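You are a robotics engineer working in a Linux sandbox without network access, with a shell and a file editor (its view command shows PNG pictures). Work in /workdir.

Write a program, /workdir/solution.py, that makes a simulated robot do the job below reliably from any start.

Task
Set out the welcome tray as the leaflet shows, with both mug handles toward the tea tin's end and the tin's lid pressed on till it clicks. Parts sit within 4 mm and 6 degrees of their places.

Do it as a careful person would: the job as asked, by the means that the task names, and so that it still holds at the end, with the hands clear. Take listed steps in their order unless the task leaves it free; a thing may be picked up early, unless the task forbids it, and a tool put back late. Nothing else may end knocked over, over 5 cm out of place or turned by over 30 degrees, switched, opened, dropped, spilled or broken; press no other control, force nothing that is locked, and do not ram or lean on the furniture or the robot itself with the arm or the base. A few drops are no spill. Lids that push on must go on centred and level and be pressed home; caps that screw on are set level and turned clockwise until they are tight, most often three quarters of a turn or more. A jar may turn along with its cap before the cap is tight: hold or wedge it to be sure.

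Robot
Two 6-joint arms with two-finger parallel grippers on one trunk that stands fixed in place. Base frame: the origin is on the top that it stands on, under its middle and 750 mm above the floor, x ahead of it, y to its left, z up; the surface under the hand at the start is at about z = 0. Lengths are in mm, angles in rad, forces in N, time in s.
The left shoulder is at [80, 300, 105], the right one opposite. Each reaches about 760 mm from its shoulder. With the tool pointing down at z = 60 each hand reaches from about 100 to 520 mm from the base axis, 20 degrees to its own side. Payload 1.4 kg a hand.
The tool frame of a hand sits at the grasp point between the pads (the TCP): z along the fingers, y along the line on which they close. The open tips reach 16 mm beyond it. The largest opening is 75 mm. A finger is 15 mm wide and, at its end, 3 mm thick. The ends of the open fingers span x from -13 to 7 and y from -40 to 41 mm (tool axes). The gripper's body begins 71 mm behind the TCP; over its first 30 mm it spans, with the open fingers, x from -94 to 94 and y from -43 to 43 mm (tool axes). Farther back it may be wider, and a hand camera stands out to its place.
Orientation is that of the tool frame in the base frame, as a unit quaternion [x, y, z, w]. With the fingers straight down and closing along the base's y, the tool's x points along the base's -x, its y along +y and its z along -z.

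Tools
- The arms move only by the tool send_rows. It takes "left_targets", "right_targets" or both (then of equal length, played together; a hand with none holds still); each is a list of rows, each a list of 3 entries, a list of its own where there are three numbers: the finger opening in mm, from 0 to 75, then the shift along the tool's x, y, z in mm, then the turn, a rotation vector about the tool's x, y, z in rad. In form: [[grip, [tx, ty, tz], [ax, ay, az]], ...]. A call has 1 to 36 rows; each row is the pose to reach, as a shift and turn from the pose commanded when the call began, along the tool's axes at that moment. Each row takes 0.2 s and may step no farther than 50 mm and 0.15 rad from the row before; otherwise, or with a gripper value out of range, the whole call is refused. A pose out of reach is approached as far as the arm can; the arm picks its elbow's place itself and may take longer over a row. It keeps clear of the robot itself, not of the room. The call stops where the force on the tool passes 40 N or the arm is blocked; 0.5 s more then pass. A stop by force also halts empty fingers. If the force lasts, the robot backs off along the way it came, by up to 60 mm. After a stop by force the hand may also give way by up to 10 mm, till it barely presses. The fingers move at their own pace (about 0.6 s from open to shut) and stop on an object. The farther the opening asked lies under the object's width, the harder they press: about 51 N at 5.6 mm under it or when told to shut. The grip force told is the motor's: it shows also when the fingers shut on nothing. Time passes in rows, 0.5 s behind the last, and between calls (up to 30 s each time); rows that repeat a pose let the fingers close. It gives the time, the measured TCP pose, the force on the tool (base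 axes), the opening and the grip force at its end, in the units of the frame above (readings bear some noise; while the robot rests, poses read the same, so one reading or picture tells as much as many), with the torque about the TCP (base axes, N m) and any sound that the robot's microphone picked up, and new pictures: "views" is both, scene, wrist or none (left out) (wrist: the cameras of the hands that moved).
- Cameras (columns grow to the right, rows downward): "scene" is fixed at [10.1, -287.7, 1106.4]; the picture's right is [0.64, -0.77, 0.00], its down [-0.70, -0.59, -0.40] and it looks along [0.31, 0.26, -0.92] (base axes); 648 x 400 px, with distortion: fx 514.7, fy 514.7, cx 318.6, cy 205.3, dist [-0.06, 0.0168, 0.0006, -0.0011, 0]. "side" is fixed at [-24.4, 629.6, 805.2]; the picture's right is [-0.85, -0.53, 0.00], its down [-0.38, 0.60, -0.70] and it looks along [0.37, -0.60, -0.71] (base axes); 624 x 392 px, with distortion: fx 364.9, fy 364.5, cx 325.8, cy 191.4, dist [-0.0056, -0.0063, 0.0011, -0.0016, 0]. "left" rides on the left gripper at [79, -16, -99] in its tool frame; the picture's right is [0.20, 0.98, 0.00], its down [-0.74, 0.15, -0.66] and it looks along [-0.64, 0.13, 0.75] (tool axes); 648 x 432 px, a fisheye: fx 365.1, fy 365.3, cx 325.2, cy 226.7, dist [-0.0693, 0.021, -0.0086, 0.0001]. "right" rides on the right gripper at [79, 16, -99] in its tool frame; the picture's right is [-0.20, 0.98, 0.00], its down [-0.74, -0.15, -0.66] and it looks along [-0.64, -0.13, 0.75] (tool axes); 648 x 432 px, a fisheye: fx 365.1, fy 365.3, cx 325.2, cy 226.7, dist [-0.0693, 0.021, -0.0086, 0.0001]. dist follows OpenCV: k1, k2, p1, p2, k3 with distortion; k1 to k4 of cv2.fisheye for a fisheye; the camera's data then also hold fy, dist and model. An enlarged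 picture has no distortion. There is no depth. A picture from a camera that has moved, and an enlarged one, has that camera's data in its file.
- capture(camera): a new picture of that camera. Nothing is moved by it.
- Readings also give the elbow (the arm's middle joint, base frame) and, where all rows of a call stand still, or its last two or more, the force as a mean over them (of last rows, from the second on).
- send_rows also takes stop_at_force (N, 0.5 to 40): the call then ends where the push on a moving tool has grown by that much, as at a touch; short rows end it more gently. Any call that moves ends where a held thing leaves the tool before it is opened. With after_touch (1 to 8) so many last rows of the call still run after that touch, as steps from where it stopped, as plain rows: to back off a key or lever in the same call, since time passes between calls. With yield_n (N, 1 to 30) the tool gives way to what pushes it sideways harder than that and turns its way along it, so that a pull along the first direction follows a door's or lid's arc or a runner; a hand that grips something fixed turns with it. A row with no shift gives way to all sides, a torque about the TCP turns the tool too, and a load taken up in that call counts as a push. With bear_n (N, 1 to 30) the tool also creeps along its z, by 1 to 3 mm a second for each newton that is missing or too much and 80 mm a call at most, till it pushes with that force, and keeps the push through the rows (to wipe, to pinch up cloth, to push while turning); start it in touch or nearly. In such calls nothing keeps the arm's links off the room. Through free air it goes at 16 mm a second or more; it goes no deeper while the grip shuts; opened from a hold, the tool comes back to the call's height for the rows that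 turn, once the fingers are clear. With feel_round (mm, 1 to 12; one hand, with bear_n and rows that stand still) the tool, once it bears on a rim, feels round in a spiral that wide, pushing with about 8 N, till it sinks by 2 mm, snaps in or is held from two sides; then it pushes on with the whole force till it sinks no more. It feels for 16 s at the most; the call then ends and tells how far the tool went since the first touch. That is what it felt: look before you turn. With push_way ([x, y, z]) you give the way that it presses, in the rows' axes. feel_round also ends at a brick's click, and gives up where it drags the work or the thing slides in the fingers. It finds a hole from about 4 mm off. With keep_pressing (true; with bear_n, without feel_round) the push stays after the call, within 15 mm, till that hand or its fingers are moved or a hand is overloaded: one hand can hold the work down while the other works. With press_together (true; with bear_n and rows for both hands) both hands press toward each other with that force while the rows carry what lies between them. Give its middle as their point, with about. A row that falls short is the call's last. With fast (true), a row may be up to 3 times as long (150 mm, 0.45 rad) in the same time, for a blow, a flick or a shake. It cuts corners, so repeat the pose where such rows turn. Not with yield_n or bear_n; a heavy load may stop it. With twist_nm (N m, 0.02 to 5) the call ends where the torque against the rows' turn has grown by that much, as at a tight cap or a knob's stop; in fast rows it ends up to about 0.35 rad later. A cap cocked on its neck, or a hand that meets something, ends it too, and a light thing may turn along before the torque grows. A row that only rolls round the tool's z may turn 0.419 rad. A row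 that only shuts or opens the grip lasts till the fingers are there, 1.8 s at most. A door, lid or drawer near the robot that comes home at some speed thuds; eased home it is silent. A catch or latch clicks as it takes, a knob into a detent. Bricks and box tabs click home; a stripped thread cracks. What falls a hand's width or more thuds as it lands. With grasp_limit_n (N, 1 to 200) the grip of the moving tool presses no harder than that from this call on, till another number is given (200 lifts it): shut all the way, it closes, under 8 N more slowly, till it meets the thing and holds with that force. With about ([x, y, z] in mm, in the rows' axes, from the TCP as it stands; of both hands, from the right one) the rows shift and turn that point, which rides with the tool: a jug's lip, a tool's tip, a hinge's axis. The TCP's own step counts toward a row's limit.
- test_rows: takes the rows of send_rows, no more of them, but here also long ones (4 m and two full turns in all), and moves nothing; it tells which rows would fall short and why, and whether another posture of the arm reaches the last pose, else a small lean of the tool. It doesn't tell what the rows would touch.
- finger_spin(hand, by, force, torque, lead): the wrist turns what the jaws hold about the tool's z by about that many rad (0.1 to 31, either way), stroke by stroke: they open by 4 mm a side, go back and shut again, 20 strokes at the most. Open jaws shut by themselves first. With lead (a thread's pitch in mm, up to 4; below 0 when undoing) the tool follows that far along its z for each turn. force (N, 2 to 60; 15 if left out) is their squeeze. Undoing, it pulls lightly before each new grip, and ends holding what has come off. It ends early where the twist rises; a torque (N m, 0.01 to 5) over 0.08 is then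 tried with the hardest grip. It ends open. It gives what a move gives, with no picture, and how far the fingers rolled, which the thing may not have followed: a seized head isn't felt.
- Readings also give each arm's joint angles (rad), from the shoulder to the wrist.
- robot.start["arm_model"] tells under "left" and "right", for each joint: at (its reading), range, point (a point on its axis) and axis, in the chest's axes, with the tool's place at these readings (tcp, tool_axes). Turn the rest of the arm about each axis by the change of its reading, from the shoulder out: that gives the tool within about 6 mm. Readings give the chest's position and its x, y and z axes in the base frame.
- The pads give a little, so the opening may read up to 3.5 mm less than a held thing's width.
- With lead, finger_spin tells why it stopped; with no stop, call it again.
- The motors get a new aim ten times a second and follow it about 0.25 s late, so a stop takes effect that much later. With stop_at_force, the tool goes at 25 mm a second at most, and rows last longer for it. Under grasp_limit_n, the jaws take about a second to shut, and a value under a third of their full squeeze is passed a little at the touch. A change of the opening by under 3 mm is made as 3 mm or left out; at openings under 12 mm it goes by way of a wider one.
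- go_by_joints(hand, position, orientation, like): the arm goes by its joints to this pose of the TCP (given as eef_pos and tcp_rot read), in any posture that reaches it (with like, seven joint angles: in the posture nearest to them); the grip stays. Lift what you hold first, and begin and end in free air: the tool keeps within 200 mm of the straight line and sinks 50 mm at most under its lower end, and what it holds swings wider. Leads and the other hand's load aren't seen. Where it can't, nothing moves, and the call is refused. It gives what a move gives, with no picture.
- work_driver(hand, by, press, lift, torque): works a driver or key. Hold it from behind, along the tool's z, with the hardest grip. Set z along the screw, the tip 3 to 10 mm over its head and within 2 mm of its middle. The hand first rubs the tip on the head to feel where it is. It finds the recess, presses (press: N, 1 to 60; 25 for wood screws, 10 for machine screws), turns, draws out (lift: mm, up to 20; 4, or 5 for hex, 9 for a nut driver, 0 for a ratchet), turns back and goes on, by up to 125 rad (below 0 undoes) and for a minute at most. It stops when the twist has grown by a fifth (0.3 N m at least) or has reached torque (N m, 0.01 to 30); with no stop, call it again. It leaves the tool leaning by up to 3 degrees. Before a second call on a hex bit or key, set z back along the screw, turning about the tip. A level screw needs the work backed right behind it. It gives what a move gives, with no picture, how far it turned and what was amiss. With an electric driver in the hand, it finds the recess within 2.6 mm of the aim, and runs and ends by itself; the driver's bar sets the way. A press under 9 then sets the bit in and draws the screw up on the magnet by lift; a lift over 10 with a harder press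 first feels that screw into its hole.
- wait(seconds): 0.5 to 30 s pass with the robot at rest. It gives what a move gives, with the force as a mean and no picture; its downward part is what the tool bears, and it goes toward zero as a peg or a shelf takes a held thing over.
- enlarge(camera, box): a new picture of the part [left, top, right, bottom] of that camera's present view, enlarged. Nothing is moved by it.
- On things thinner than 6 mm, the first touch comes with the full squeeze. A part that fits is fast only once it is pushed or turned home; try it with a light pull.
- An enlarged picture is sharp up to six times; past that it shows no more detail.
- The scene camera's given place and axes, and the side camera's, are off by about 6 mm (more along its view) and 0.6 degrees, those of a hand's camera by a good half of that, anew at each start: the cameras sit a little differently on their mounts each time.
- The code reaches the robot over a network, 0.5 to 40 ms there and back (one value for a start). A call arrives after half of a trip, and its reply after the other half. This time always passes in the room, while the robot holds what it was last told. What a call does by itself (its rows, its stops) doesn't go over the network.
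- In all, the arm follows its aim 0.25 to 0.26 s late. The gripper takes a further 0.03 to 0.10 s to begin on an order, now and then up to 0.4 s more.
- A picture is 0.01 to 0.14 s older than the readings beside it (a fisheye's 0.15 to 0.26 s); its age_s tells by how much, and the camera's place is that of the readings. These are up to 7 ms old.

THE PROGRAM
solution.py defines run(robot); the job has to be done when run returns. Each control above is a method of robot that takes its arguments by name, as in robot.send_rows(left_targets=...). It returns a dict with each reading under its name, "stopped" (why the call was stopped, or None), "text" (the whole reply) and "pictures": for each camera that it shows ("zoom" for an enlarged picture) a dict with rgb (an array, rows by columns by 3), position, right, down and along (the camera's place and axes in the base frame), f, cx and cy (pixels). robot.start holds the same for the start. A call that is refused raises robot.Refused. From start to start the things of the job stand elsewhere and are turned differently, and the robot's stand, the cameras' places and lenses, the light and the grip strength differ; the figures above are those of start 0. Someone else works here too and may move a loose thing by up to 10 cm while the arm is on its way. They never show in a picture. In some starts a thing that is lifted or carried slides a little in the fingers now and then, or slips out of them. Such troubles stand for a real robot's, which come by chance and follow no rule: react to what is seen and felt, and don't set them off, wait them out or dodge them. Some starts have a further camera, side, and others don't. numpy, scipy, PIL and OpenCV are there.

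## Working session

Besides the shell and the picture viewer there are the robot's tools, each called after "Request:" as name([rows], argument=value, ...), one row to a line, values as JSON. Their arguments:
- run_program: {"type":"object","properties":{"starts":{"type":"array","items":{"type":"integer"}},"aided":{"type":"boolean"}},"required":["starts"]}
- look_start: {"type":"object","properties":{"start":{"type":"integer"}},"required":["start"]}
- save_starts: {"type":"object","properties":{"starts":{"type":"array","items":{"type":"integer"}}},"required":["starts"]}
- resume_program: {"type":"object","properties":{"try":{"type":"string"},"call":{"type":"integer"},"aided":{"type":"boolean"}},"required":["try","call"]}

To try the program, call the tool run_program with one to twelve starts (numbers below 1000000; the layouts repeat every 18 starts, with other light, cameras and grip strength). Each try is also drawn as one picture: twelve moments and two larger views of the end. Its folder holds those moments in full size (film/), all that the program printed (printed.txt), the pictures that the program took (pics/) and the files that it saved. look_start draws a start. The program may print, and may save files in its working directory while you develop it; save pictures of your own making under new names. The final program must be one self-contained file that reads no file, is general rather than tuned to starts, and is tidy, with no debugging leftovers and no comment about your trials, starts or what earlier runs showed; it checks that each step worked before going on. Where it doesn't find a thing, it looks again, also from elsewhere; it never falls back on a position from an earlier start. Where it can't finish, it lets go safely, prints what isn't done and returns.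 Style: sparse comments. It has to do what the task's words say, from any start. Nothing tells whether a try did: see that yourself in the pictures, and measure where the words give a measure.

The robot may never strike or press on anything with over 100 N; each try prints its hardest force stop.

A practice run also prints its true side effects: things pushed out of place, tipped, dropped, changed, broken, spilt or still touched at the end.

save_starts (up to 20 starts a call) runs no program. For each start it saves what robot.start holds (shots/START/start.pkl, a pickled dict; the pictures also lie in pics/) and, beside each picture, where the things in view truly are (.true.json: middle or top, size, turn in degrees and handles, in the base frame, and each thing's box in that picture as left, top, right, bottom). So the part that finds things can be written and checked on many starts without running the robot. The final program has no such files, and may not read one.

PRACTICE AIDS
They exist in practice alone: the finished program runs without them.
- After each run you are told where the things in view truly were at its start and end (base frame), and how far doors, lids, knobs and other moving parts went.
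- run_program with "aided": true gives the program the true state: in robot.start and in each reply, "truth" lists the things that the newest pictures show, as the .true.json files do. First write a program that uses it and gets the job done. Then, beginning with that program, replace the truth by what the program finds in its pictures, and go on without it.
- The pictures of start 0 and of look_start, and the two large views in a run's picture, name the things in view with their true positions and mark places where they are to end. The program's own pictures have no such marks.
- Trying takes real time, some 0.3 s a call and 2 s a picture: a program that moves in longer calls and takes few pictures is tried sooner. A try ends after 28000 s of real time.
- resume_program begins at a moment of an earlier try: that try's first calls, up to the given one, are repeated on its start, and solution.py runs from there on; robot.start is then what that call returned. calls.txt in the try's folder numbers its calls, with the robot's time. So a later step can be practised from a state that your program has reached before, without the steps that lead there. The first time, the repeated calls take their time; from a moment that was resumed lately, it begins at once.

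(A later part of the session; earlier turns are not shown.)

```bash
cd /workdir && cat src/c_sight.py
```

```text
# ---------------------------------------------------------------- estimation

class Filter:
    """An iterated Kalman filter. Functions of the state take a batch of states."""

    def __init__(self):
        self.x, self.P = np.zeros(0), np.zeros((0, 0))

    def add(self, sigmas):
        span = slice(len(self.x), len(self.x) + len(sigmas))
        self.x, self.P = np.pad(self.x, (0, len(sigmas))), np.pad(self.P, (0, len(sigmas)))
        self.loosen(span, sigmas)
        return span

    def loosen(self, span, sigmas, keep=1.0):
        self.x[span] *= keep
        self.P[span] *= keep
        self.P[:, span] *= keep
        self.P[span, span] += np.diag(np.square(sigmas))

    def linearise(self, f, x):
        values = f(np.vstack([x, x + 1e-4 * np.eye(len(x))]))
        return values[0], (values[1:] - values[0]).T / 1e-4

    def update(self, f, noise):
        """Takes in that f(state) is zero but for noise of this covariance."""
        x = self.x
        for _ in range(2):
            value, J = self.linearise(f, x)
            gain = np.linalg.solve(J @ self.P @ J.T + noise, J @ self.P).T
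            x = self.x + gain @ (J @ (x - self.x) - value)
        P = self.P - gain @ J @ self.P
        self.x, self.P = x, (P + P.T) / 2


def doubt(mm, degrees):
    return np.r_[np.ones(3) * mm, np.ones(3) * degrees * DEG]


class Thing:
    """Anything with an estimated pose. It rides on its parent: a hand, or the thing it sits in."""

    def __init__(self, kalman, kind, shape=None):
        self.kalman, self.kind, self.shape = kalman, kind, shape
        self.span, self.anchor, self.parent, self.known = kalman.add(np.zeros(6)), np.eye(4), None, False

    def pose(self, x=None):
        x = self.kalman.x if x is None else x
        T = self.anchor @ screw(x[..., self.span])
        return T if self.parent is None else self.parent.pose(x) @ T

    def put(self, pose, sigmas, parent=None):
        self.parent, self.known = parent, True
        self.anchor = pose if parent is None else inverse(parent.pose()) @ pose
        self.loosen(sigmas, 0)

    def loosen(self, sigmas, keep=1.0):
        spin = not (self.shape and self.shape.symmetric)
        self.kalman.loosen(self.span, sigmas * [1, 1, 1, 1, 1, spin], keep)

    def shake(self, about, sigmas):
        """Allows for shifts along and turns round the axes of the pose about."""
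        T = inverse(self.pose()) @ about
        R = T[:3, :3]
        A = np.block([[R, np.cross(T[:3, 3], R.T).T], [0 * R, R]]) * sigmas
        A[5] *= not self.shape.symmetric
        self.kalman.P[self.span, self.span] += A @ A.T

    def middle(self):
        return apply(self.pose(), self.shape.middle)

    def rides_on(self, other):
        return self is other or (isinstance(self.parent, Thing) and self.parent.rides_on(other)) \
            or self.parent is other


# ---------------------------------------------------------------- pictures

COLOURS = {'red': (0, 17, .36, 1), 'wood': (18, 22, .2, 1), 'pine': (38, 12, .2, .7), 'green': (135, 36, .25, 1),
           'teal': (182, 20, .36, 1), 'grey': (0, 999, -1, .27)}     # hue, its leeway, least and most saturation


def picture_pose(picture):
    u, _, v = np.linalg.svd(np.column_stack([picture['right'], picture['down'], picture['along']]))
    return frame(u @ v, picture['position'])


def lookup(image, pixels):
    flat = pixels.reshape(-1, 2).astype(np.float32)
    padded = np.pad(flat, ((0, -len(flat) % 1024), (0, 0))).reshape(-1, 1024, 2)
    values = cv2.remap(image, padded, None, cv2.INTER_LINEAR).reshape(padded.size // 2, -1)
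    return values[:len(flat)].reshape(pixels.shape[:-1] + image.shape[2:])


class Lens:
    def __init__(self, picture):
        self.f = np.array([picture['f'], picture.get('fy', picture['f'])], float)
        self.c = np.array([picture['cx'], picture['cy']], float)
        self.fisheye = picture.get('model') == 'fisheye'
        self.k = np.array(picture.get('dist', np.zeros(5)), float)
        self.size = np.array(picture['rgb'].shape[1::-1])

    def project(self, points):
        x, y, z, k = points[..., 0], points[..., 1], points[..., 2], self.k
        if self.fisheye:
            r = np.hypot(x, y) + 1e-9
            t = np.arctan2(r, z)
            s = np.minimum(t * t, 1.6)
            g = t * (1 + s * (k[0] + s * (k[1] + s * (k[2] + s * k[3])))) / r
            u, v = x * g, y * g
        else:
            x, y = x / np.maximum(z, 1e-3), y / np.maximum(z, 1e-3)
            s = np.minimum(x * x + y * y, 2)
            g = 1 + s * (k[0] + s * (k[1] + s * k[4]))
            u, v = x * g + 2 * k[2] * x * y + k[3] * (s + 2 * x * x), y * g + k[2] * (s + 2 * y * y) + 2 * k[3] * x * y
        return np.stack([u, v], -1) * self.f + self.c

    def rays(self, pixels):
        K = np.array([[self.f[0], 0, self.c[0]], [0, self.f[1], self.c[1]], [0, 0, 1]])
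        undistort = cv2.fisheye.undistortPoints if self.fisheye else cv2.undistortPoints
        return unit(np.c_[undistort(pixels[:, None].astype(float), K, self.k)[:, 0], np.ones(len(pixels))])

    def shows(self, pixels, border=4):
        return ((pixels > border) & (pixels < self.size - 1 - border)).all(-1)


class View(Lens):
    """A picture, with the camera that took it and the postures of the arms at that time."""

    def __init__(self, picture, camera, postures):
        super().__init__(picture)
        self.camera, self.postures, self.frozen = camera, postures, None
        self.rgb = np.ascontiguousarray(picture['rgb'], np.uint8)
        lab = cv2.GaussianBlur(cv2.cvtColor(self.rgb / np.float32(255), cv2.COLOR_RGB2Lab), (0, 0), 0.7)
        self.slopes = [(cv2.Scharr(lab, -1, *way) * 8).astype(np.int16) for way in ((1, 0), (0, 1))]
        self.maps = {}

    def pose(self, x=None):
        return self.camera.pose(x) if self.frozen is None else self.frozen

    def gradient(self, pixels=None):
        return [(s if pixels is None else lookup(s, pixels)) / np.float32(256) for s in self.slopes]

    def grain(self, blur, pixels):
        """The direction of the edges as cosine and sine of its double angle, blurred by so many pixels."""
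        level = int(round(2 * np.log2(np.clip(blur, 0.7, 60))))
        sigma, step = 2 ** (level / 2), 2 ** max(level // 2, 0)
        if 'grain' not in self.maps:
            gx, gy = self.gradient()
            xx, yy, xy = (np.einsum('ijk,ijk->ij', *pair) for pair in ((gx, gx), (gy, gy), (gx, gy)))
            self.maps['grain'] = (1e4 * np.dstack([xx - yy, 2 * xy]) / (xx + yy + 4)[..., None]).astype(np.int16)
        if level not in self.maps:
            self.maps[level] = cv2.GaussianBlur(self.maps['grain'], (0, 0), sigma)[::step, ::step].copy()
        return lookup(self.maps[level], pixels / step) / 1e4

    def colour(self, name, pixels):
        if name not in self.maps:
            hue, leeway_, least, most = COLOURS[name]
            h, s, _ = cv2.split(cv2.cvtColor(cv2.GaussianBlur(self.rgb / np.float32(255), (0, 0), 1), cv2.COLOR_RGB2HSV))
            inside = np.minimum((leeway_ - np.abs((h - hue + 180) % 360 - 180)) / 8,
                                np.minimum(s - least, most + 0.05 - s) / 0.1)
            self.maps[name] = (np.clip(inside + 0.5, 0, 1) * 255).astype(np.uint8)
        return lookup(self.maps[name], pixels) / 255

    def robot_hides(self, points):
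        eye = self.pose()[:3, 3]
        return np.any([arm.hides(points, eye, *posture) for arm, posture in self.postures.items()], 0)

    def free(self, pixels):
        """Which pixels are in the picture and not covered by the robot."""
        if 'free' not in self.maps:
            cells = np.ceil(self.size / 6).astype(int)
            far = apply(self.pose(), 3000 * self.rays(6 * grid(range(cells[0]), range(cells[1])) + 2.5))
            self.maps['free'] = (~self.robot_hides(far)).reshape(cells).T.astype(np.float32)
        return lookup(self.maps['free'], (pixels - 2.5) / 6) > 0.7


def alignment(grain, tangents):
    x, y = tangents[..., 0], tangents[..., 1]
    return -(grain[..., 0] * (x * x - y * y) + grain[..., 1] * 2 * x * y) / (x * x + y * y + 1e-9)


class Sight:
    """The visible edges of one thing in one view. Its errors are a screw in the thing's own frame."""

    def __init__(self, view, thing, others):
        self.view, self.thing, self.camera = view, thing, view.pose()
        self.others = [(o.shape, inverse(o.pose())) for o in others if o is not thing]
        self.expected = inverse(self.camera) @ thing.pose()
        self.sample(np.zeros(6))

    def sample(self, error):
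        T = self.expected @ screw(error)
        rows = self.thing.shape.edges(inverse(T)[:3, 3])
        rows = rows[self.view.shows(self.view.project(apply(T, rows[:, :3])))]
        if len(rows) and self.thing.shape is not OPEN_JAWS:
            points, eye = apply(self.camera @ T, rows[:, :3]), self.camera[:3, 3]
            hidden = self.view.robot_hides(points)
            for shape, back in self.others:
                local, source = apply(back, points), apply(back, eye)
                if norm(np.cross(shape.middle - local, unit(source - local)), axis=1).min() < shape.reach:
                    hidden |= shape.hides(local, source)
            rows = rows[~hidden]
        self.rows = rows
        self.lay(error)

    def lay(self, error):
        T, points = self.expected @ screw(error), self.rows[:, :3]
        pixels = self.view.project(apply(T, points + 0.05 * np.eye(4, 3, -1)[:, None]))
        slopes = (pixels[1:] - pixels[0]).transpose(1, 2, 0) / 0.05
        self.pixels, self.tangents = pixels[0], np.einsum('nij,nj->ni', slopes, self.rows[:, 3:6])
        self.normals = unit(self.tangents[:, ::-1] * [-1, 1])
        self.weights = self.rows[:, 6] * np.minimum(norm(self.tangents, axis=1) / 4, 1)
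        self.motion = np.concatenate([slopes, np.cross(points[:, None], slopes)], 2)
        self.across = np.einsum('ni,nij->nj', self.normals, self.motion)

    def match(self, sigma):
        """For each edge point the offset to the nearest like edge in the picture, and how good that is."""
        d = np.arange(-np.ceil(2.5 * sigma) - 1, np.ceil(2.5 * sigma) + 1.1, 0.5)
        pixels = self.pixels[:, None] + self.normals[:, None] * d[:, None]
        (gx, gy), (nx, ny) = self.view.gradient(pixels), self.normals.T[..., None, None]
        a, b = ((gx * nx + gy * ny) ** 2).sum(-1), ((gx * ny - gy * nx) ** 2).sum(-1)
        g = np.sqrt(a)
        good = np.clip((a - 4 * b) / (a + b + 1), 0, 1) * np.sqrt(np.minimum(g / 4, 1))
        good *= np.exp(-0.5 * (d / sigma) ** 2)
        good[:, 1:-1] *= (g[:, 1:-1] >= g[:, :-2]) & (g[:, 1:-1] > g[:, 2:])
        i, j = np.arange(len(g)), good[:, 1:-1].argmax(1) + 1
        bow = np.minimum(g[i, j - 1] - 2 * g[i, j] + g[i, j + 1], -1e-6)
        return d[j] + np.clip(0.25 * (g[i, j - 1] - g[i, j + 1]) / bow, -0.5, 0.5), good[i, j]

    def gap(self, x):
        return unscrew(inverse(self.expected) @ inverse(self.view.pose(x)) @ self.thing.pose(x))

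    def noise(self):
        """What the shape's own inexactness leaves open, most along the line of sight."""
        sight = inverse(self.expected)[:3, 3] - self.thing.shape.middle
        noise = np.diag(np.square(doubt(0.25, 15 / self.thing.shape.reach)))
        noise[:3, :3] += np.outer(sight, sight) * (0.3 / self.thing.shape.reach) ** 2
        return noise if self.view.frozen is None else noise + np.diag(np.square(doubt(1.2, 0.3)))


class Fit:
    """Fits a thing to its edges in some views, within what the filter thinks possible."""

    def __init__(self, thing, views, others):
        self.kalman, self.quality, self.support = thing.kalman, 0.0, 0.0
        self.sights = [s for s in (Sight(v, thing, others) for v in views) if s.weights.sum() > 12]
        if not self.sights:
            return
        self.spans = [slice(6 * k, 6 * k + 6) for k in range(len(self.sights))]
        J = self.kalman.linearise(self.gaps, self.kalman.x)[1]
        self.noise = block_diag(*[s.noise() for s in self.sights])
        self.prior = J @ self.kalman.P @ J.T + self.noise
        self.stiffness = np.linalg.inv(self.prior)
        _, self.quality, self.support, self.error, self.H, self.g = max(
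            (self.refine(e) for e in self.guesses()), key=lambda result: result[0])

    def gaps(self, x):
        return np.concatenate([s.gap(x) for s in self.sights], -1)

    def guesses(self):
        """A random search from coarse to fine where the thing may be more than a pixel or two off."""
        metric = block_diag(*[s.across.T @ s.across / len(s.across) for s in self.sights]) / len(self.sights)
        spread = np.sqrt(np.trace(metric @ self.prior))
        best = np.zeros((1, len(metric)))
        if spread < 0.8:
            return best
        picks = [rng.choice(len(s.weights), 40 + 160 // len(self.sights), p=s.weights / s.weights.sum())
                 for s in self.sights]
        blur, cover, count = max(spread / 6, 2), self.prior * 4, 2500
        while blur > 0.9:
            errors = best[rng.integers(len(best), size=count)]
            errors = np.vstack([best, errors + rng.normal(size=errors.shape) @ np.linalg.cholesky(cover).T])
            score = -0.002 / blur * ((errors @ self.stiffness) * errors).sum(1)
            for s, span, k in zip(self.sights, self.spans, picks):
                pixels = s.pixels[k] + (errors[:, span] @ s.motion[k].reshape(-1, 6).T).reshape(len(errors), -1, 2)
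                score += alignment(s.view.grain(blur, pixels), s.tangents[k]).mean(1) / len(self.sights)
            best = errors[np.argsort(-score)[:30]]
            cover, count = np.linalg.inv(self.stiffness * 4 + metric * 4 / blur ** 2), 900
            blur *= 0.65
        chosen = [best[0]]
        for e in [np.zeros(len(metric)), *best]:
            if len(chosen) < 3 and all((e - c) @ metric @ (e - c) > 4 for c in chosen):
                chosen.append(e)
        return chosen

    def refine(self, error):
        for step, sigma in enumerate((2.5, 2, 1.5, 1.2, 1, 1)):
            H, g, found, total = np.zeros_like(self.prior), np.zeros(len(error)), 0, 0
            for s, span in zip(self.sights, self.spans):
                s.sample(error[span]) if step in (0, 3) and error.any() else s.lay(error[span])
                if len(s.rows):
                    offset, good = s.match(sigma)
                    w = s.weights * good / (0.5 + 0.5 * sigma ** 2)
                    H[span, span] = s.across.T @ (s.across * w[:, None])
                    g[span] = s.across.T @ (w * offset) + H[span, span] @ error[span]
                    found, total = found + s.weights @ good, total + s.weights.sum()
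            error = np.linalg.solve(H + self.stiffness, g)
        quality = found / (total + 5)
        return quality - 0.002 * error @ self.stiffness @ error / len(self.sights), quality, total, error, H, g

    def commit(self):
        strengths, axes = np.linalg.eigh(self.H)
        keep = strengths > 1e-4
        L = np.sqrt(strengths[keep])[:, None] * axes[:, keep].T
        seen = axes[:, keep].T @ self.g / np.sqrt(strengths[keep])
        self.kalman.update(lambda x: self.gaps(x) @ L.T - seen, np.eye(len(L)) + L @ self.noise @ L.T)


def rate(shape, poses, views, blur=None):
    """How well each pose fits the colours, or with a blur (mm) the edges, over all views that show it."""
    if len(poses) > 2000:
        return np.concatenate([rate(shape, part, views, blur) for part in np.array_split(poses, len(poses) // 1000)])
    total, count = np.zeros(len(poses)), np.full(len(poses), 0.3)
    for view in views:
        camera = view.pose()
        middles = apply(inverse(camera) @ poses, shape.middle)
        inside = np.nonzero(view.shows(view.project(middles), -60))[0]
        if not len(inside):
            continue
        facing, kinds = shape.sketch(poses[inside], camera[:3, 3])
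        T = inverse(camera) @ facing
        if blur is None:
            pixels = [view.project(apply(T, points)) for _, points in shape.paint]
            values = np.hstack([view.colour(name, p) for (name, _), p in zip(shape.paint, pixels)])
            pixels = np.hstack(pixels)
        else:
            rows = shape.sketches[kinds]
            pixels = view.project(apply(T, rows[..., :3]))
            tangents = view.project(apply(T, rows[..., :3] + unit(rows[..., 3:]))) - pixels
            width = blur * view.f[0] / np.median(norm(middles[inside], axis=1))
            values = alignment(view.grain(width, pixels), tangents) * np.sqrt(max(width, 1))
        free = view.free(pixels)
        total[inside] += (values * free).mean(1)
        count[inside] += free.mean(1)
    return total / count


def search(shape, views, area, rests, taken=()):
    """Likely poses of a shape whose middle is within area (x and y from, x and y to), the best first."""
    step = 6 if shape.round else 14
    centred, found = shift(*-shape.middle), []
    spots = grid(np.arange(area[0], area[2], step), np.arange(area[1], area[3], step))
    for rest in rests:
        yaws = np.zeros(1) if shape.round and rest is UPRIGHT else np.arange(0, 360, 12 if shape.round else 6) * DEG
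        base = turn(Z, yaws) @ frame(rest[:3, :3], [0, 0, apply(rest, shape.middle)[2]]) @ centred
        sparse = spots if len(yaws) == 1 else spots[rng.random(len(spots)) < 0.5]
        at = shift(*sparse.T, 6 if shape.round else 0)
        at = at[rate(shape, at @ base[0], views) > 0.1]
        poses = (at[:, None] @ base).reshape(-1, 4, 4)
        for other in taken:
            poses = poses[other.shape.distance(apply(inverse(other.pose()) @ poses, shape.middle)) > shape.size.min() / 3 + 60 * (not shape.round)]
        paint = rate(shape, poses, views)
        order = np.argsort(-paint)[:8000]
        order = order[paint[order] > 0.3]
        if not len(order):
            continue
        poses = poses[order]
        poses = distinct(shape, poses[np.argsort(-paint[order] * rate(shape, poses, views, step * 0.45))[:1500]], 10)
        wobble = np.array([1, 1, 0.8, 2 / shape.reach, 2 / shape.reach, 0]) if shape.round else \
            np.array([1, 1, 0, 0, 0, 1 / shape.reach])
        for blur in step * np.array([0.45, 0.33, 0.25, 0.17]):
            d = rng.normal(size=(len(poses), 100, 6)) * wobble * blur * (np.arange(100) > 0)[:, None]
            middles = shift(*apply(poses, shape.middle).T)[:, None]
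            tries = (middles @ screw(d) @ inverse(middles) @ poses[:, None]).reshape(-1, 4, 4)
            score = (rate(shape, tries, views) * rate(shape, tries, views, blur)).reshape(len(poses), -1)
            poses = tries.reshape(len(poses), -1, 4, 4)[np.arange(len(poses)), score.argmax(1)]
        found += zip(score.max(1), poses)
    return distinct(shape, np.array([T for _, T in sorted(found, key=lambda f: -f[0])]).reshape(-1, 4, 4), 8, 10)


def distinct(shape, poses, count, apart=16):
    marks = apply(poses, shape.middle + np.diag(shape.size / 2)[2:] if shape.round else shape.middle + np.diag(shape.size / 4))
    marks = np.concatenate([marks, apply(poses, shape.middle)[:, None]], 1)
    chosen, left = [], np.ones(len(poses), bool)
    while left.any() and len(chosen) < count:
        chosen.append(left.argmax())
        left &= norm(marks - marks[chosen[-1]], axis=-1).max(1) > apart
    return poses[chosen]
```

```bash
cd /workdir && cat src/d_arm.py src/e_cell.py
```

```text
# ---------------------------------------------------------------- the arms

STIFFNESS = np.array([80, 80, 80, 10, 10, 10.0])                   # N m per rad
FRICTION = np.array([4, 4, 4, 2.5, 3, 3.5]) / 1000                  # rad by which a joint stops short
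GIVE = np.array([0, 0.1, 0.05, 0.3, 1.1, 0]) * DEG                  # sag per N m that the readings don't show
BACKLASH = 0.002                                                    # rad, in the first joint
SLACK = doubt(0.8, 0.2)
GRAVITY = np.array([0, 0, -1.0])
TIP = np.array([2.3, 0, 16])


class Arm:
    """An arm whose true pose follows from its readings, joint offsets, sag, stand and a drifting slack."""

    def __init__(self, name, kalman, start):
        self.name, self.side, self.kalman = name, 1 if name == 'left' else -1, kalman
        self.offsets = kalman.add(np.array([1, 0.9, 0.9, 3, 1.8, 2.8]) * DEG)
        self.give = kalman.add(np.array([0, 0.06, 0.12, 0.35, 0.6, 0.3]) * DEG)
        self.stand, self.slack = kalman.add([6, 6, 4]), kalman.add(SLACK)
        self.held, self.hold, self.weight, self.girth = None, None, 0.0, 0.0
        self.views, self.base = [], 0.0
        self.read(start)
        self.aim, self.target, self.grip = self.q, self.q, 75
        self.lead, self.way, self.force, self.exit = np.zeros(6), np.zeros(6), np.zeros(3), None
        self.lens, self.camera, self.jaws = Lens(start['pictures'][name]), Thing(kalman, name), Thing(kalman, 'jaws', OPEN_JAWS)
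        mount = inverse(links(self.side, self.q)[-1]) @ picture_pose(start['pictures'][name])
        self.camera.put(self.pose() @ mount, doubt(3.5, 0.3), self)
        self.jaws.put(self.pose(), doubt(0, 0), self)
        stick = np.linspace([-5, mount[1, 3], -108], mount[:3, 3] + [3, 0, -4], 6)
        self.balls = np.vstack([np.c_[stick, [9, 9, 9, 9, 9, 19]], [(-44, 0, -120, 34), (-44, 0, -166, 42)]])

    def read(self, reply):
        rotation = Rotation.from_quat(reply[self.name + '_tcp_rot']).as_matrix()
        self.q = joints(self.side, frame(rotation, reply[self.name + '_eef_pos']))
        self.q[0] = self.base = np.clip(self.base, self.q[0] - BACKLASH, self.q[0] + BACKLASH)
        self.width = reply[self.name + '_width']

    def holds(self):
        return self.width > 6

    def frames(self, q, x=None):
        x = self.kalman.x if x is None else x
        F = links(self.side, q)
        sag = torques(F, apply(F[6], np.array([-44, 0, -110.0])), 7 * GRAVITY) \
            + torques(F, F[6][..., :3, 3], self.weight * GRAVITY) \
            + torques(F, F[3][..., :3, 3], 11 * GRAVITY)
        stand = shift(*np.moveaxis(x[..., self.stand], -1, 0))
        F = [stand @ T for T in links(self.side, q + x[..., self.offsets] + (GIVE + x[..., self.give]) * sag)]
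        return F[:6] + [F[6] @ screw(x[..., self.slack])]

    def pose(self, x=None):
        return self.frames(self.q, x)[6]

    def solve(self, T):
        """The joint readings at which the tool truly is at T."""
        q = joints(self.side, T)
        for _ in range(3):
            q = joints(self.side, T @ inverse(self.frames(q)[6]) @ links(self.side, q)[6])
        return q

    def spheres(self, F):
        """Centres and radii of balls that cover the arm up to the palm."""
        bones = [(F[1], [(0, 0, z, 45) for z in (0, 65, 130, 195, 264)]),
                 (F[2], [(-60, 0, z, 40) for z in (20, 75, 130, 185, 245)]),
                 (F[3], [(0, 0, 40, 40), (-40, 0, 70, 40), (-70, 0, 74, 40)]), (F[6], self.balls)]
        bones = [(T, np.array(rows, float)) for T, rows in bones]
        return np.concatenate([apply(T, b[:, :3]) for T, b in bones], -2), np.concatenate([b[:, 3] for _, b in bones])

    def bulk(self, q, opening):
        """Balls and points that cover the whole arm and its fingers."""
        F = self.frames(q)
        centres, radii = self.spheres(F)
        finger = apply(shift(y=opening / 2), FINGER_SKIN)
        hand = [apply(F[6], points) for points in (PALM_BALLS[:, :3], finger, finger * [1, -1, 1])]
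        return np.concatenate([centres, *hand], -2), np.r_[radii, PALM_BALLS[:, 3], np.zeros(2 * len(FINGER_SKIN))]

    def hides(self, points, eye, q, opening):
        F = self.frames(q)
        lengths = norm(eye - points, axis=1)
        rays = (eye - points) / lengths[:, None]
        centres, radii = self.spheres(F)
        outside = norm(centres - eye, axis=1) > radii + 15
        to = centres[outside] - points[:, None]
        along = np.clip((to * rays[:, None]).sum(-1), 0, lengths[:, None])
        hidden = (norm(to - along[..., None] * rays[:, None], axis=-1) < radii[outside]).any(1)
        points, rays = apply(inverse(F[6]), points), rays @ F[6][:3, :3]
        hidden |= hull_hides(PALM, points, rays, lengths, 2)
        for flip, planes in itertools.product(([1, 1, 1], [1, -1, 1]), FINGER_HULLS):
            hidden |= hull_hides(planes, points * flip - [0, opening / 2, 0], rays * flip, lengths, 1.5)
        return hidden

    def moved(self, by):
        """Pictures taken so far keep their place, and the slack is partly new."""
        keep = np.exp(-by / 0.4)
        self.kalman.loosen(self.slack, SLACK * np.sqrt(1.06 - keep ** 2), keep)

    def freeze(self):
        for view in self.views:
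            view.frozen = view.pose()
        self.views = []

    def strain(self, q, force):
        """How far the motors' aim must lead the joints for the fingertips to exert a force."""
        F = links(self.side, q)
        return torques(F, apply(F[6], TIP), force) / STIFFNESS

    def halt(self, force):
        """After a move that was cut short, the motors' aim follows from the readings and the load."""
        self.aim, self.target, self.force = self.q + self.strain(self.q, force), self.q, force
        self.lead, self.way = np.zeros(6), np.zeros(6)

    def correct(self, goal):
        """A joint that has gone too far gets friction's share the other way; one that is short gets more lead."""
        wanted, short = goal - self.q, self.target - self.q
        back = (wanted * self.way < 0) & (np.abs(wanted) > 0.001)
        self.lead = np.clip(self.lead + np.where(back, 0.5, 0.9) * short, -0.08, 0.08)
        self.way = np.where(back, 0.6 * np.sign(wanted), self.way)

    def rows(self, path, forces):
        """Rows that take the readings along path, against friction, while the fingertips exert these forces."""
        rows, back, last = [], inverse(links(self.side, self.aim)[6]), self.target
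        for q, force in zip(path, forces):
            self.way = np.clip(self.way + (q - last) / 0.0015, -1, 1)
            self.base = q[0] if abs(q[0] - path[-1][0]) > 0.01 else self.base
            self.aim = q + self.lead + FRICTION * self.way + self.strain(q, force)
            d = unscrew(back @ links(self.side, self.aim)[6])
            rows.append([float(self.grip), d[:3].tolist(), d[3:].tolist()])
            last = q
        self.target, self.force = last, forces[-1]
        return rows


# ---------------------------------------------------------------- moving and looking

TABLE = (90, -600, 600, 600)
TRUNK = Shape(solids=[drum(50, 0, 700, 50, 0), drum(70, 0, 125, 60, 300), drum(70, 0, 125, 60, -300)],
              lines=outline(1, 1, 0))
FALLEN = 40 * DEG
FAR = 60.0
MARGIN = 20.0
LOW_FLOOR, HIGH_FLOOR = 25, 185          # how low an arm may travel after the survey, and before
LEVEL = np.array([4, 4, 1.5, 0.005, 0.005, 0.1])
ROAM = 100                               # how far someone may have moved a thing


def between(a, b, side, mm, rad):
    """Joint readings from a to b, in steps of at most so many mm and rad at the tool."""
    T = links(side, np.linspace(a, b, 6))[6]
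    d = unscrew(inverse(T[:-1]) @ T[1:])
    count = max(norm(d[:, :3], axis=1).max() * 5 / mm, norm(d[:, 3:], axis=1).max() * 5 / rad, np.abs(b - a).max() / rad)
    return np.linspace(a, b, int(count) + 2)[1:]


def body_gap(points, radii):
    """How far an arm's bulk is from the trunk, and its hand from its own upper arm."""
    folded = norm(points[:, 13:, None] - points[:, None, 1:4], axis=-1).min(2) - radii[13:] - 35
    return np.minimum((TRUNK.distance(points[:, 3:]) - radii[3:]).min(1), folded.min(1))


class Cell:
    """The robot and what it knows of the table."""

    def __init__(self, robot):
        self.robot, self.kalman = robot, Filter()
        self.arms = [Arm(name, self.kalman, robot.start) for name in ('left', 'right')]
        self.scene = Thing(self.kalman, 'scene')
        self.scene.put(picture_pose(robot.start['pictures']['scene']), doubt(5, 0.5))
        self.scene_lens = Lens(robot.start['pictures']['scene'])
        self.things, self.fresh, self.clicks, self.floor = [], set(), 0, HIGH_FLOOR

    def new(self, kind):
        self.things.append(Thing(self.kalman, kind, SHAPES[kind]))
        return self.things[-1]

    def known(self):
        return [t for t in self.things if t.known]

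    def loose(self):
        return [t for t in self.things if t.shape.round and t.parent is None]

    def other(self, arm):
        return self.arms[arm is self.arms[0]]

    # -- moving

    def hear(self, reply):
        for arm in self.arms:
            arm.read(reply)
        self.clicks += any(word in str(reply.get('heard')) for word in ('snap', 'click'))
        return reply

    def drive(self, arm, path, force=None):
        """Moves through the joint readings in path, while the force that the tool exerts goes over to force."""
        force = arm.force if force is None else force
        path = np.vstack([path] + [path[-1]] * max(int(norm(force - arm.force) / 2) + 1 - len(path), 0))
        forces = np.linspace(arm.force, force, len(path) + 1)[1:]
        path, forces, before = np.vstack([path, path[-1]]), np.vstack([forces, force]), arm.q
        arm.freeze()
        for k in range(0, len(path), 36):
            load, rows = arm.force, arm.rows(path[k:k + 36], forces[k:k + 36])
            try:
                reply = self.hear(self.robot.send_rows(**{arm.name + '_targets': rows}))
                stopped = reply['stopped'] or 'out of reach' in reply['text'] and f'the {arm.name} arm falls short'
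                load = -GRAVITY * arm.weight if reply['stopped'] else load
            except self.robot.Refused as refusal:
                stopped = str(refusal)
            if stopped:
                arm.halt(load)
            if arm.held is not None and abs(arm.width - arm.girth) > 2.5:
                arm.girth, arm.held.known = arm.width, False
                stopped = stopped or f'the {arm.held.kind} slips'
            if stopped:
                break
        arm.moved(np.abs(arm.q - before).max())
        if stopped:
            raise Trouble(stopped)

    def glide(self, arm, goal, step=10, force=None):
        """A straight move of the tool to a pose."""
        start = arm.frames(arm.target)[6]
        d = unscrew(inverse(start) @ goal)
        count = int(max(norm(d[:3]) / step, norm(d[3:]) / 0.05)) + 1
        path = arm.solve(start @ screw(np.linspace(0, d, count + 1)[1:]))
        if leeway(path).min() < min(0, leeway(arm.target)) - 0.02:
            raise Trouble(f'out of the {arm.name} arm\'s reach')
        self.drive(arm, path, force)

    def settle(self, arm, goal, within=0.8):
        """Takes out what friction and load leave between the readings and a pose in free air."""
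        for k in range(6):
            d = unscrew(inverse(goal) @ arm.pose())
            d[:3] += np.cross(d[3:], TIP if arm.held is None else arm.held.anchor[:3, 3])
            off = norm(goal[:3, :3] @ d[:3] * [1, 1, 0.6])
            if max(off, norm(d[3:]) / DEG) < within * (1 + k / 6):
                break
            if k and off > 8:
                arm.lead *= 0
                raise Trouble(f'something is in the way of the {arm.name} hand')
            arm.correct(arm.solve(goal))
            self.glide(arm, goal)
        note('settle', k, round(off, 1), round(norm(d[3:]) / DEG, 1))

    def set_grip(self, arm, opening):
        arm.grip = opening
        self.drive(arm, np.tile(arm.target, (3, 1)))

    def bulk(self, arm, q, opening=None, carried=None):
        points, radii = arm.bulk(q, arm.width if opening is None else opening)
        if carried is None and arm.held is not None:
            carried = arm.frames(q)[6] @ inverse(arm.pose()) @ arm.held.pose(), arm.held.shape
        if carried is not None:
            skin = apply(carried[0], carried[1].skin)
            skin = np.broadcast_to(skin, points.shape[:-2] + skin.shape[-2:])
            points, radii = np.concatenate([points, skin], -2), np.r_[radii, np.zeros(skin.shape[-2])]
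        return points, radii

    def gaps(self, arm, bulk, skip=(), others=None):
        """For each posture the distances to the floor, the robot's body, the other arm and every thing."""
        points, radii = bulk
        columns = [(points[:, 4:, 2] - radii[4:]).min(1) - self.floor, body_gap(points, radii)]
        centres, sizes = self.bulk(self.other(arm), self.other(arm).q) if others is None else others
        keep = np.unique(centres // 22, axis=0, return_index=True)[1] if len(centres) else []
        columns.append(np.full(len(points), FAR))
        for size in np.unique(sizes[keep]):
            d = cKDTree(centres[keep][sizes[keep] == size]).query(points, distance_upper_bound=170)[0]
            columns[-1] = np.minimum(columns[-1], (d - radii).min(1) - size - 20)
        for thing in self.known():
            if thing not in skip and not thing.rides_on(arm):
                local = apply(inverse(thing.pose()), points)
                near = (np.abs(local - thing.shape.middle) < thing.shape.size / 2 + FAR + 45).all(-1)
                d = np.full(near.shape, FAR)
                d[near] = thing.shape.distance(local[near]) - np.broadcast_to(radii, near.shape)[near]
                columns.append(d.min(1))
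        return np.minimum(np.stack(columns, 1), FAR)

    def headroom(self, bulk):
        """For each posture the height over all places to which a part not seen just now may have been moved."""
        points, radii = bulk[0][:, 4:], bulk[1][4:]
        room = np.full(len(points), FAR)
        for thing in set(self.loose()) - self.fresh:
            near = norm(points[..., :2] - thing.middle()[:2], axis=-1) < ROAM + thing.shape.size[0] / 2 + radii
            height = points[..., 2] - radii - apply(thing.pose(), thing.shape.skin)[:, 2].max()
            room = np.minimum(room, np.where(near, height + MARGIN - 6, FAR).min(1))
        return room

    def route(self, arm, goal):
        """Joint readings that lead to goal with room all round: two random trees grow till they meet."""
        ends, opening = np.array([arm.target, goal]), max(arm.width, arm.grip)
        end_poses = arm.frames(ends)[6]
        load = np.eye(4) if arm.held is None else inverse(arm.pose()) @ arm.held.pose()
        steepest = np.pi if arm.held is None else lean(end_poses @ load).max() + 0.45

        def room(q):
            bulk = self.bulk(arm, q, opening)
            return np.c_[self.headroom(bulk), self.gaps(arm, bulk)]

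        def clear(q):
            T = arm.frames(q)[6]
            away = norm(T[:, None, :3, 3] - end_poses[:, :3, 3], axis=-1)[..., None]
            need = np.minimum(margins, (end_room - 1.5 + slopes * np.maximum(away - 15, 0)).min(1))
            return (room(q) > need).all(1) & (lean(T @ load) <= steepest) \
                & (leeway(q) > min(0.03, *leeway(ends)) - 1e-6)

        def link(a, b):
            path = between(a, b, arm.side, 12, 0.07)
            return clear(path[len(path) // 8::max(len(path) // 4, 1)]).all() and clear(path).all()

        def shorten(path):
            path = np.vstack([np.linspace(a, b, 3, endpoint=False) for a, b in zip(path, path[1:])] + [path[-1]])
            kept = [0]
            while kept[-1] < len(path) - 1:
                later = range(len(path) - 1, kept[-1] + 1, -1)
                kept.append(next((k for k in later if link(path[kept[-1]], path[k])), kept[-1] + 1))
            return path[kept]

        trees, end_room = [[[end]] for end in ends], room(ends)
        for step in range(60):
            if step % 20 == 0:
                tried, margins = set(), np.full(end_room.shape[1], MARGIN if step < 40 else MARGIN / 2)
                slopes = np.r_[0.85, margins[1:] / 80]
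                margins[0] -= 999 * (step > 0)
            tips = [np.array([branch[-1] for branch in tree]) for tree in trees]
            spans = norm(tips[0][:, None] - tips[1], axis=-1)
            pairs = [divmod(k, len(tips[1])) for k in np.argsort(spans, None)[:len(tried) + 6]]
            for i, j in [pair for pair in pairs if pair not in tried][:6]:
                tried.add((i, j))
                if link(tips[0][i], tips[1][j]):
                    path = np.array(trees[0][i] + trees[1][j][::-1])
                    if step > 5: note('route', arm.name, step, end_room[:, 0])  #D
                    return path[1:] if len(path) == 2 else shorten(shorten(path)[::-1])[-2::-1]
            T = arm.frames(ends[0] + np.clip(rng.uniform(-0.4, 1.4, (200, 1)), 0, 1) * (ends[1] - ends[0]))[6]
            size = rng.uniform(0.1, 1, (200, 1))
            aims = arm.solve(shift(*((rng.normal(size=(200, 3)) * [80, 80, 60] + [-40, 0, 130]) * size).T)
                             @ T @ screw(rng.normal(size=(200, 6)) * size * [0, 0, 0, 0.25, 0.3, 0.3]))
            aims, mine = np.vstack([aims[leeway(aims) > 0.05][:20], tips[1 - step % 2][-4:]]), step % 2
            nearest = norm(aims[:, None] - tips[mine], axis=-1).argmin(1)
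            way = aims - tips[mine][nearest]
            way /= np.maximum(np.abs(way).max(1, keepdims=True) / 0.45, 1)
            Q = tips[mine][nearest, None] + way[:, None] * np.linspace(0, 1, 15)[1:, None]
            for k, q, count in zip(nearest, Q, clear(Q.reshape(-1, 6)).reshape(len(Q), -1).cumprod(1).sum(1)):
                if count > 2:
                    trees[mine].append(trees[mine][k] + [q[count - 1]])
        raise Trouble(f'no free way for the {arm.name} arm')

    def travel(self, arm, goal):
        mm, rad = (30, 0.11) if arm.held is None else (20, 0.08)
        path, last = [], arm.target
        for q in self.route(arm, goal):
            leg = between(last, q, arm.side, mm, rad)
            path += [last + (leg[0] - last) * 0.3, *leg[:-1], q - (leg[0] - last) * 0.3, q]
            last = q
        self.fresh.clear()
        arm.lead *= 0.5
        self.drive(arm, np.array(path))
        if np.abs(arm.q - arm.target).max() > 0.025:
            arm.halt(arm.force)

    # -- looking

    def view(self, picture, camera):
        return View(picture, camera, {arm: (arm.q, arm.width) for arm in self.arms})

    def look(self, *arms):
        self.hear(self.robot.wait(seconds=0.5))
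        views = []
        for arm in arms:
            views.append(self.view(self.robot.capture(camera=arm.name)['pictures'][arm.name], arm.camera))
            arm.views.append(views[-1])
        return views

    def overlook(self, area):
        """An enlarged picture of an area from the scene camera."""
        corners = apply(inverse(self.scene.pose()), box((*area[:2], 0), (*area[2:], 100)))
        pixels = np.clip(self.scene_lens.project(corners), 0, self.scene_lens.size)
        low, high = pixels.min(0).astype(int), pixels.max(0).astype(int)
        if (high - low).min() < 30:
            return []
        return [self.view(self.robot.enlarge(camera='scene', box=[*low.tolist(), *high.tolist()])['pictures']['zoom'], self.scene)]

    def track(self, thing, views, least=0.36):
        """Updates a thing's pose. True if it was seen, False if it is not there, None if it is out of sight."""
        fit = Fit(thing, views, self.known())
        if fit.quality > least:
            fit.commit()
            return True
        return False if fit.support > 30 else None

    def viewpoint(self, arm, targets, distance, elevation, unlike=(), others=None, blocker=None):
        """Joint readings from which the hand's camera sees the target points, if possible from a new side."""
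        n, centre = 10000, targets.mean(0)
        azimuth, height = rng.uniform(-np.pi, np.pi, n), rng.uniform(*elevation, n) * DEG
        C = shift(*centre) @ turn(Z, azimuth) @ turn(Y, np.pi / 2 + height) @ shift(z=-rng.uniform(*distance, n)) \
            @ turn(Z, np.pi / 2 + rng.normal(0, 0.6, n)) @ turn(X, -rng.uniform(0.1, 0.35, n)) @ turn(Y, rng.normal(0, 0.2, n))
        mount = inverse(arm.pose()) @ arm.camera.pose()
        Q = np.vstack([arm.target, arm.solve(C @ inverse(mount))])
        Q = Q[(leeway(Q) > 0.08) & (np.abs(Q[:, 4]) < 0.8) & (np.abs(Q[:, 5]) < 1.6)][:500]
        if not len(Q):
            return []
        points, radii = self.bulk(arm, Q, 75)
        Q = Q[(self.gaps(arm, (points, radii), others=others).min(1) > MARGIN + 8)
              & (self.headroom((points, radii)) > MARGIN)
              & ((np.abs(points[..., :2]) + radii[:, None]).max(1) < [540, 600]).all(1)]
        if not len(Q):
            return []
        C = arm.frames(Q)[6] @ mount
        away = norm(C[:, :3, 3] - centre, axis=1)
        inside = arm.lens.shows(arm.lens.project(apply(inverse(C), targets)), 12)
        cost = 0.25 * np.abs(Q - arm.target).max(1) + np.abs(Q[:, 4:]) @ [0.4, 0.15] + away / 400 + np.maximum(distance[0] - away, 0) / 30 \
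            + np.maximum(np.sin(elevation[0] * DEG) - (C[:, 2, 3] - centre[2]) / away, 0) * 10
        for eye in unlike:
            cost += 1.5 * np.maximum(unit(C[:, :3, 3] - centre) @ unit(eye - centre) - 0.6, 0) / 0.4
            cost += 3 * (norm(C[:, :3, 3] - eye, axis=1) < 50)
        best = []
        for k in np.argsort(cost - 4 * inside.mean(1))[:40]:
            eye = C[k, :3, 3]
            seen = inside[k] & ~arm.hides(targets, eye, Q[k], arm.width)
            seen &= ~self.other(arm).hides(targets, eye, *(blocker or (self.other(arm).q, self.other(arm).width)))
            for thing in self.known():
                back = inverse(thing.pose())
                if thing.shape.round and thing.shape.distance(apply(back, centre)) > 10:
                    seen &= ~thing.shape.hides(apply(back, targets), apply(back, eye))
            best.append((cost[k] - 4 * seen.mean(), k))
        return [Q[k] for _, k in sorted(best)[:4]]

    def go_and_see(self, arm, *where, **how):
        for q in self.viewpoint(arm, *where, **how):
            if np.abs(q - arm.target).max() < 1e-6:
                return True
            try:
                self.travel(arm, q)
                return True
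            except Trouble as trouble:
                print(trouble)
        return False

    def find(self, things, views, poses, hints=(), least=0.4):
        """Fits things of one kind at likely poses and takes the best fits. At hints they may be inside others."""
        shape, probe, rated = things[0].shape, things[0], []
        centre = shape.middle * [0, 0, 1]
        for thing in things:
            thing.known = False

        def weigh(pose, sigmas=None, hinted=False):
            sigmas = self.first_doubt(probe, pose) if sigmas is None else sigmas
            probe.put(pose, sigmas)
            fit, probe.known = Fit(probe, views, self.known()), False
            if fit.quality > 0.3:
                fitted = pose @ screw(fit.error.reshape(-1, 6).mean(0))
                skin = apply(fitted, shape.skin)
                sunk = max((self.level(skin) - skin[:, 2]).max() - 3, 0) * shape.round
                likely = (1.08 if sigmas is LEVEL else 0.85 if lean(fitted) > 2 else 1) / (1 + (sunk / 10) ** 2)
                score = likely * fit.quality * min(rate(shape, fitted[None], views)[0] / 0.55, 1)
                rated.append((score, pose, sigmas, fitted, hinted))
                rated.sort(key=lambda candidate: -candidate[0])

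        for k, pose in enumerate([*hints, *poses]):
            weigh(pose if shape.tube is None else self.with_handle(probe, pose, views), None, k < len(hints))
        best = [fitted for *_, fitted, hinted in rated if shape.round and not hinted]
        for k, pose in enumerate(distinct(shape, np.reshape(best, (-1, 4, 4)), 3)):
            middle = apply(pose, centre)
            if lean(pose) < 0.5:
                weigh(shift(*middle[:2], self.level(middle)) @ turn(Z, heading(pose)), LEVEL)
            elif k < len(things):
                for slide, flip in grid(np.arange(-2, 3) / 3, (0, np.pi)):
                    weigh(pose @ shift(*centre * (1 + slide)) @ turn(X, flip) @ shift(*-centre))
        for thing in things:
            for score, pose, sigmas, fitted, hinted in rated:
                peers = [t for t in self.known() if (t.shape is shape if hinted else t.shape.round == shape.round)]
                core = apply(fitted, shape.middle + (shape.skin - shape.middle) * 0.7)
                core = np.vstack([core, (core + core.mean(0)) / 2])
                if score > least and all(t.shape.distance(apply(inverse(t.pose()), core)).min() > 1 for t in peers):
                    thing.put(pose, sigmas)
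                    thing.known = bool(self.track(thing, views))
                    if thing.known:
                        note('found', thing.kind, round(score, 2), hinted, sigmas is LEVEL, np.round([100 * r[0] for r in rated]))
                        self.rest(thing)
                        break
        return all(t.known for t in things)

    def seek(self, things, views, area, rests=None, hints=(), least=0.4):
        """Looks for things of one kind within an area."""
        shape = things[0].shape
        taken = [t for t in self.known() if t.shape.round == shape.round and t not in things]
        return self.find(things, views, search(shape, views, area, rests or shape.rests, taken), hints, least)

    @staticmethod
    def first_doubt(thing, pose):
        if thing.shape.round:
            return doubt(4, min(250 / thing.shape.reach, 8))
        return np.array([8, 8, 0.3, 0.001, 0.001, 0.04]) if lean(pose) < 0.1 else doubt(10, 3)

    def with_handle(self, thing, pose, views):
        """The pose turned about its axis to where the handle shows."""
        poses, scores = pose @ turn(Z, np.arange(40) * 9 * DEG), []
        for T in poses:
            thing.put(T, doubt(0, 0))
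            scores.append(0)
            for view in views:
                s = Sight(view, thing, ())
                part = s.rows[:, 0] > 36
                if part.any():
                    scores[-1] += s.weights[part] @ (s.match(2)[1][part] - 0.3)
        return poses[np.argmax(scores)]

    def level(self, points):
        """The height of the table, board or tray under points."""
        height = np.zeros(points.shape[:-1])
        for base in self.known():
            if base.kind in TOPS:
                inside = (np.abs(apply(inverse(base.pose()), points)[..., :2]) < base.shape.size[:2] / 2).all(-1)
                height = np.where(inside, TOPS[base.kind], height)
        return height

    def rest(self, thing):
        """A part that seems to stand level on the table, a board or the tray, or to touch it, does so exactly."""
        if not thing.shape.round or thing.parent is not None:
            return
        T = thing.pose()
        level = self.level(T[:3, 3])
        if lean(T) < 4 * DEG and abs(T[2, 3] - level) < 6:
            self.kalman.update(lambda x: thing.pose(x)[..., [0, 1, 2], [2, 2, 3]] - [0, 0, level], np.diag([1e-5, 1e-5, 1]))
        elif lean(T) > FALLEN:
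            skin = apply(T, thing.shape.skin)
            k, level = skin[:, 2].argmin(), self.level(skin)
            if abs(skin[k, 2] - level[k]) < 6:
                self.kalman.update(lambda x: apply(thing.pose(x), thing.shape.skin[k])[..., 2:] - level[k], np.diag([2.0]))
```

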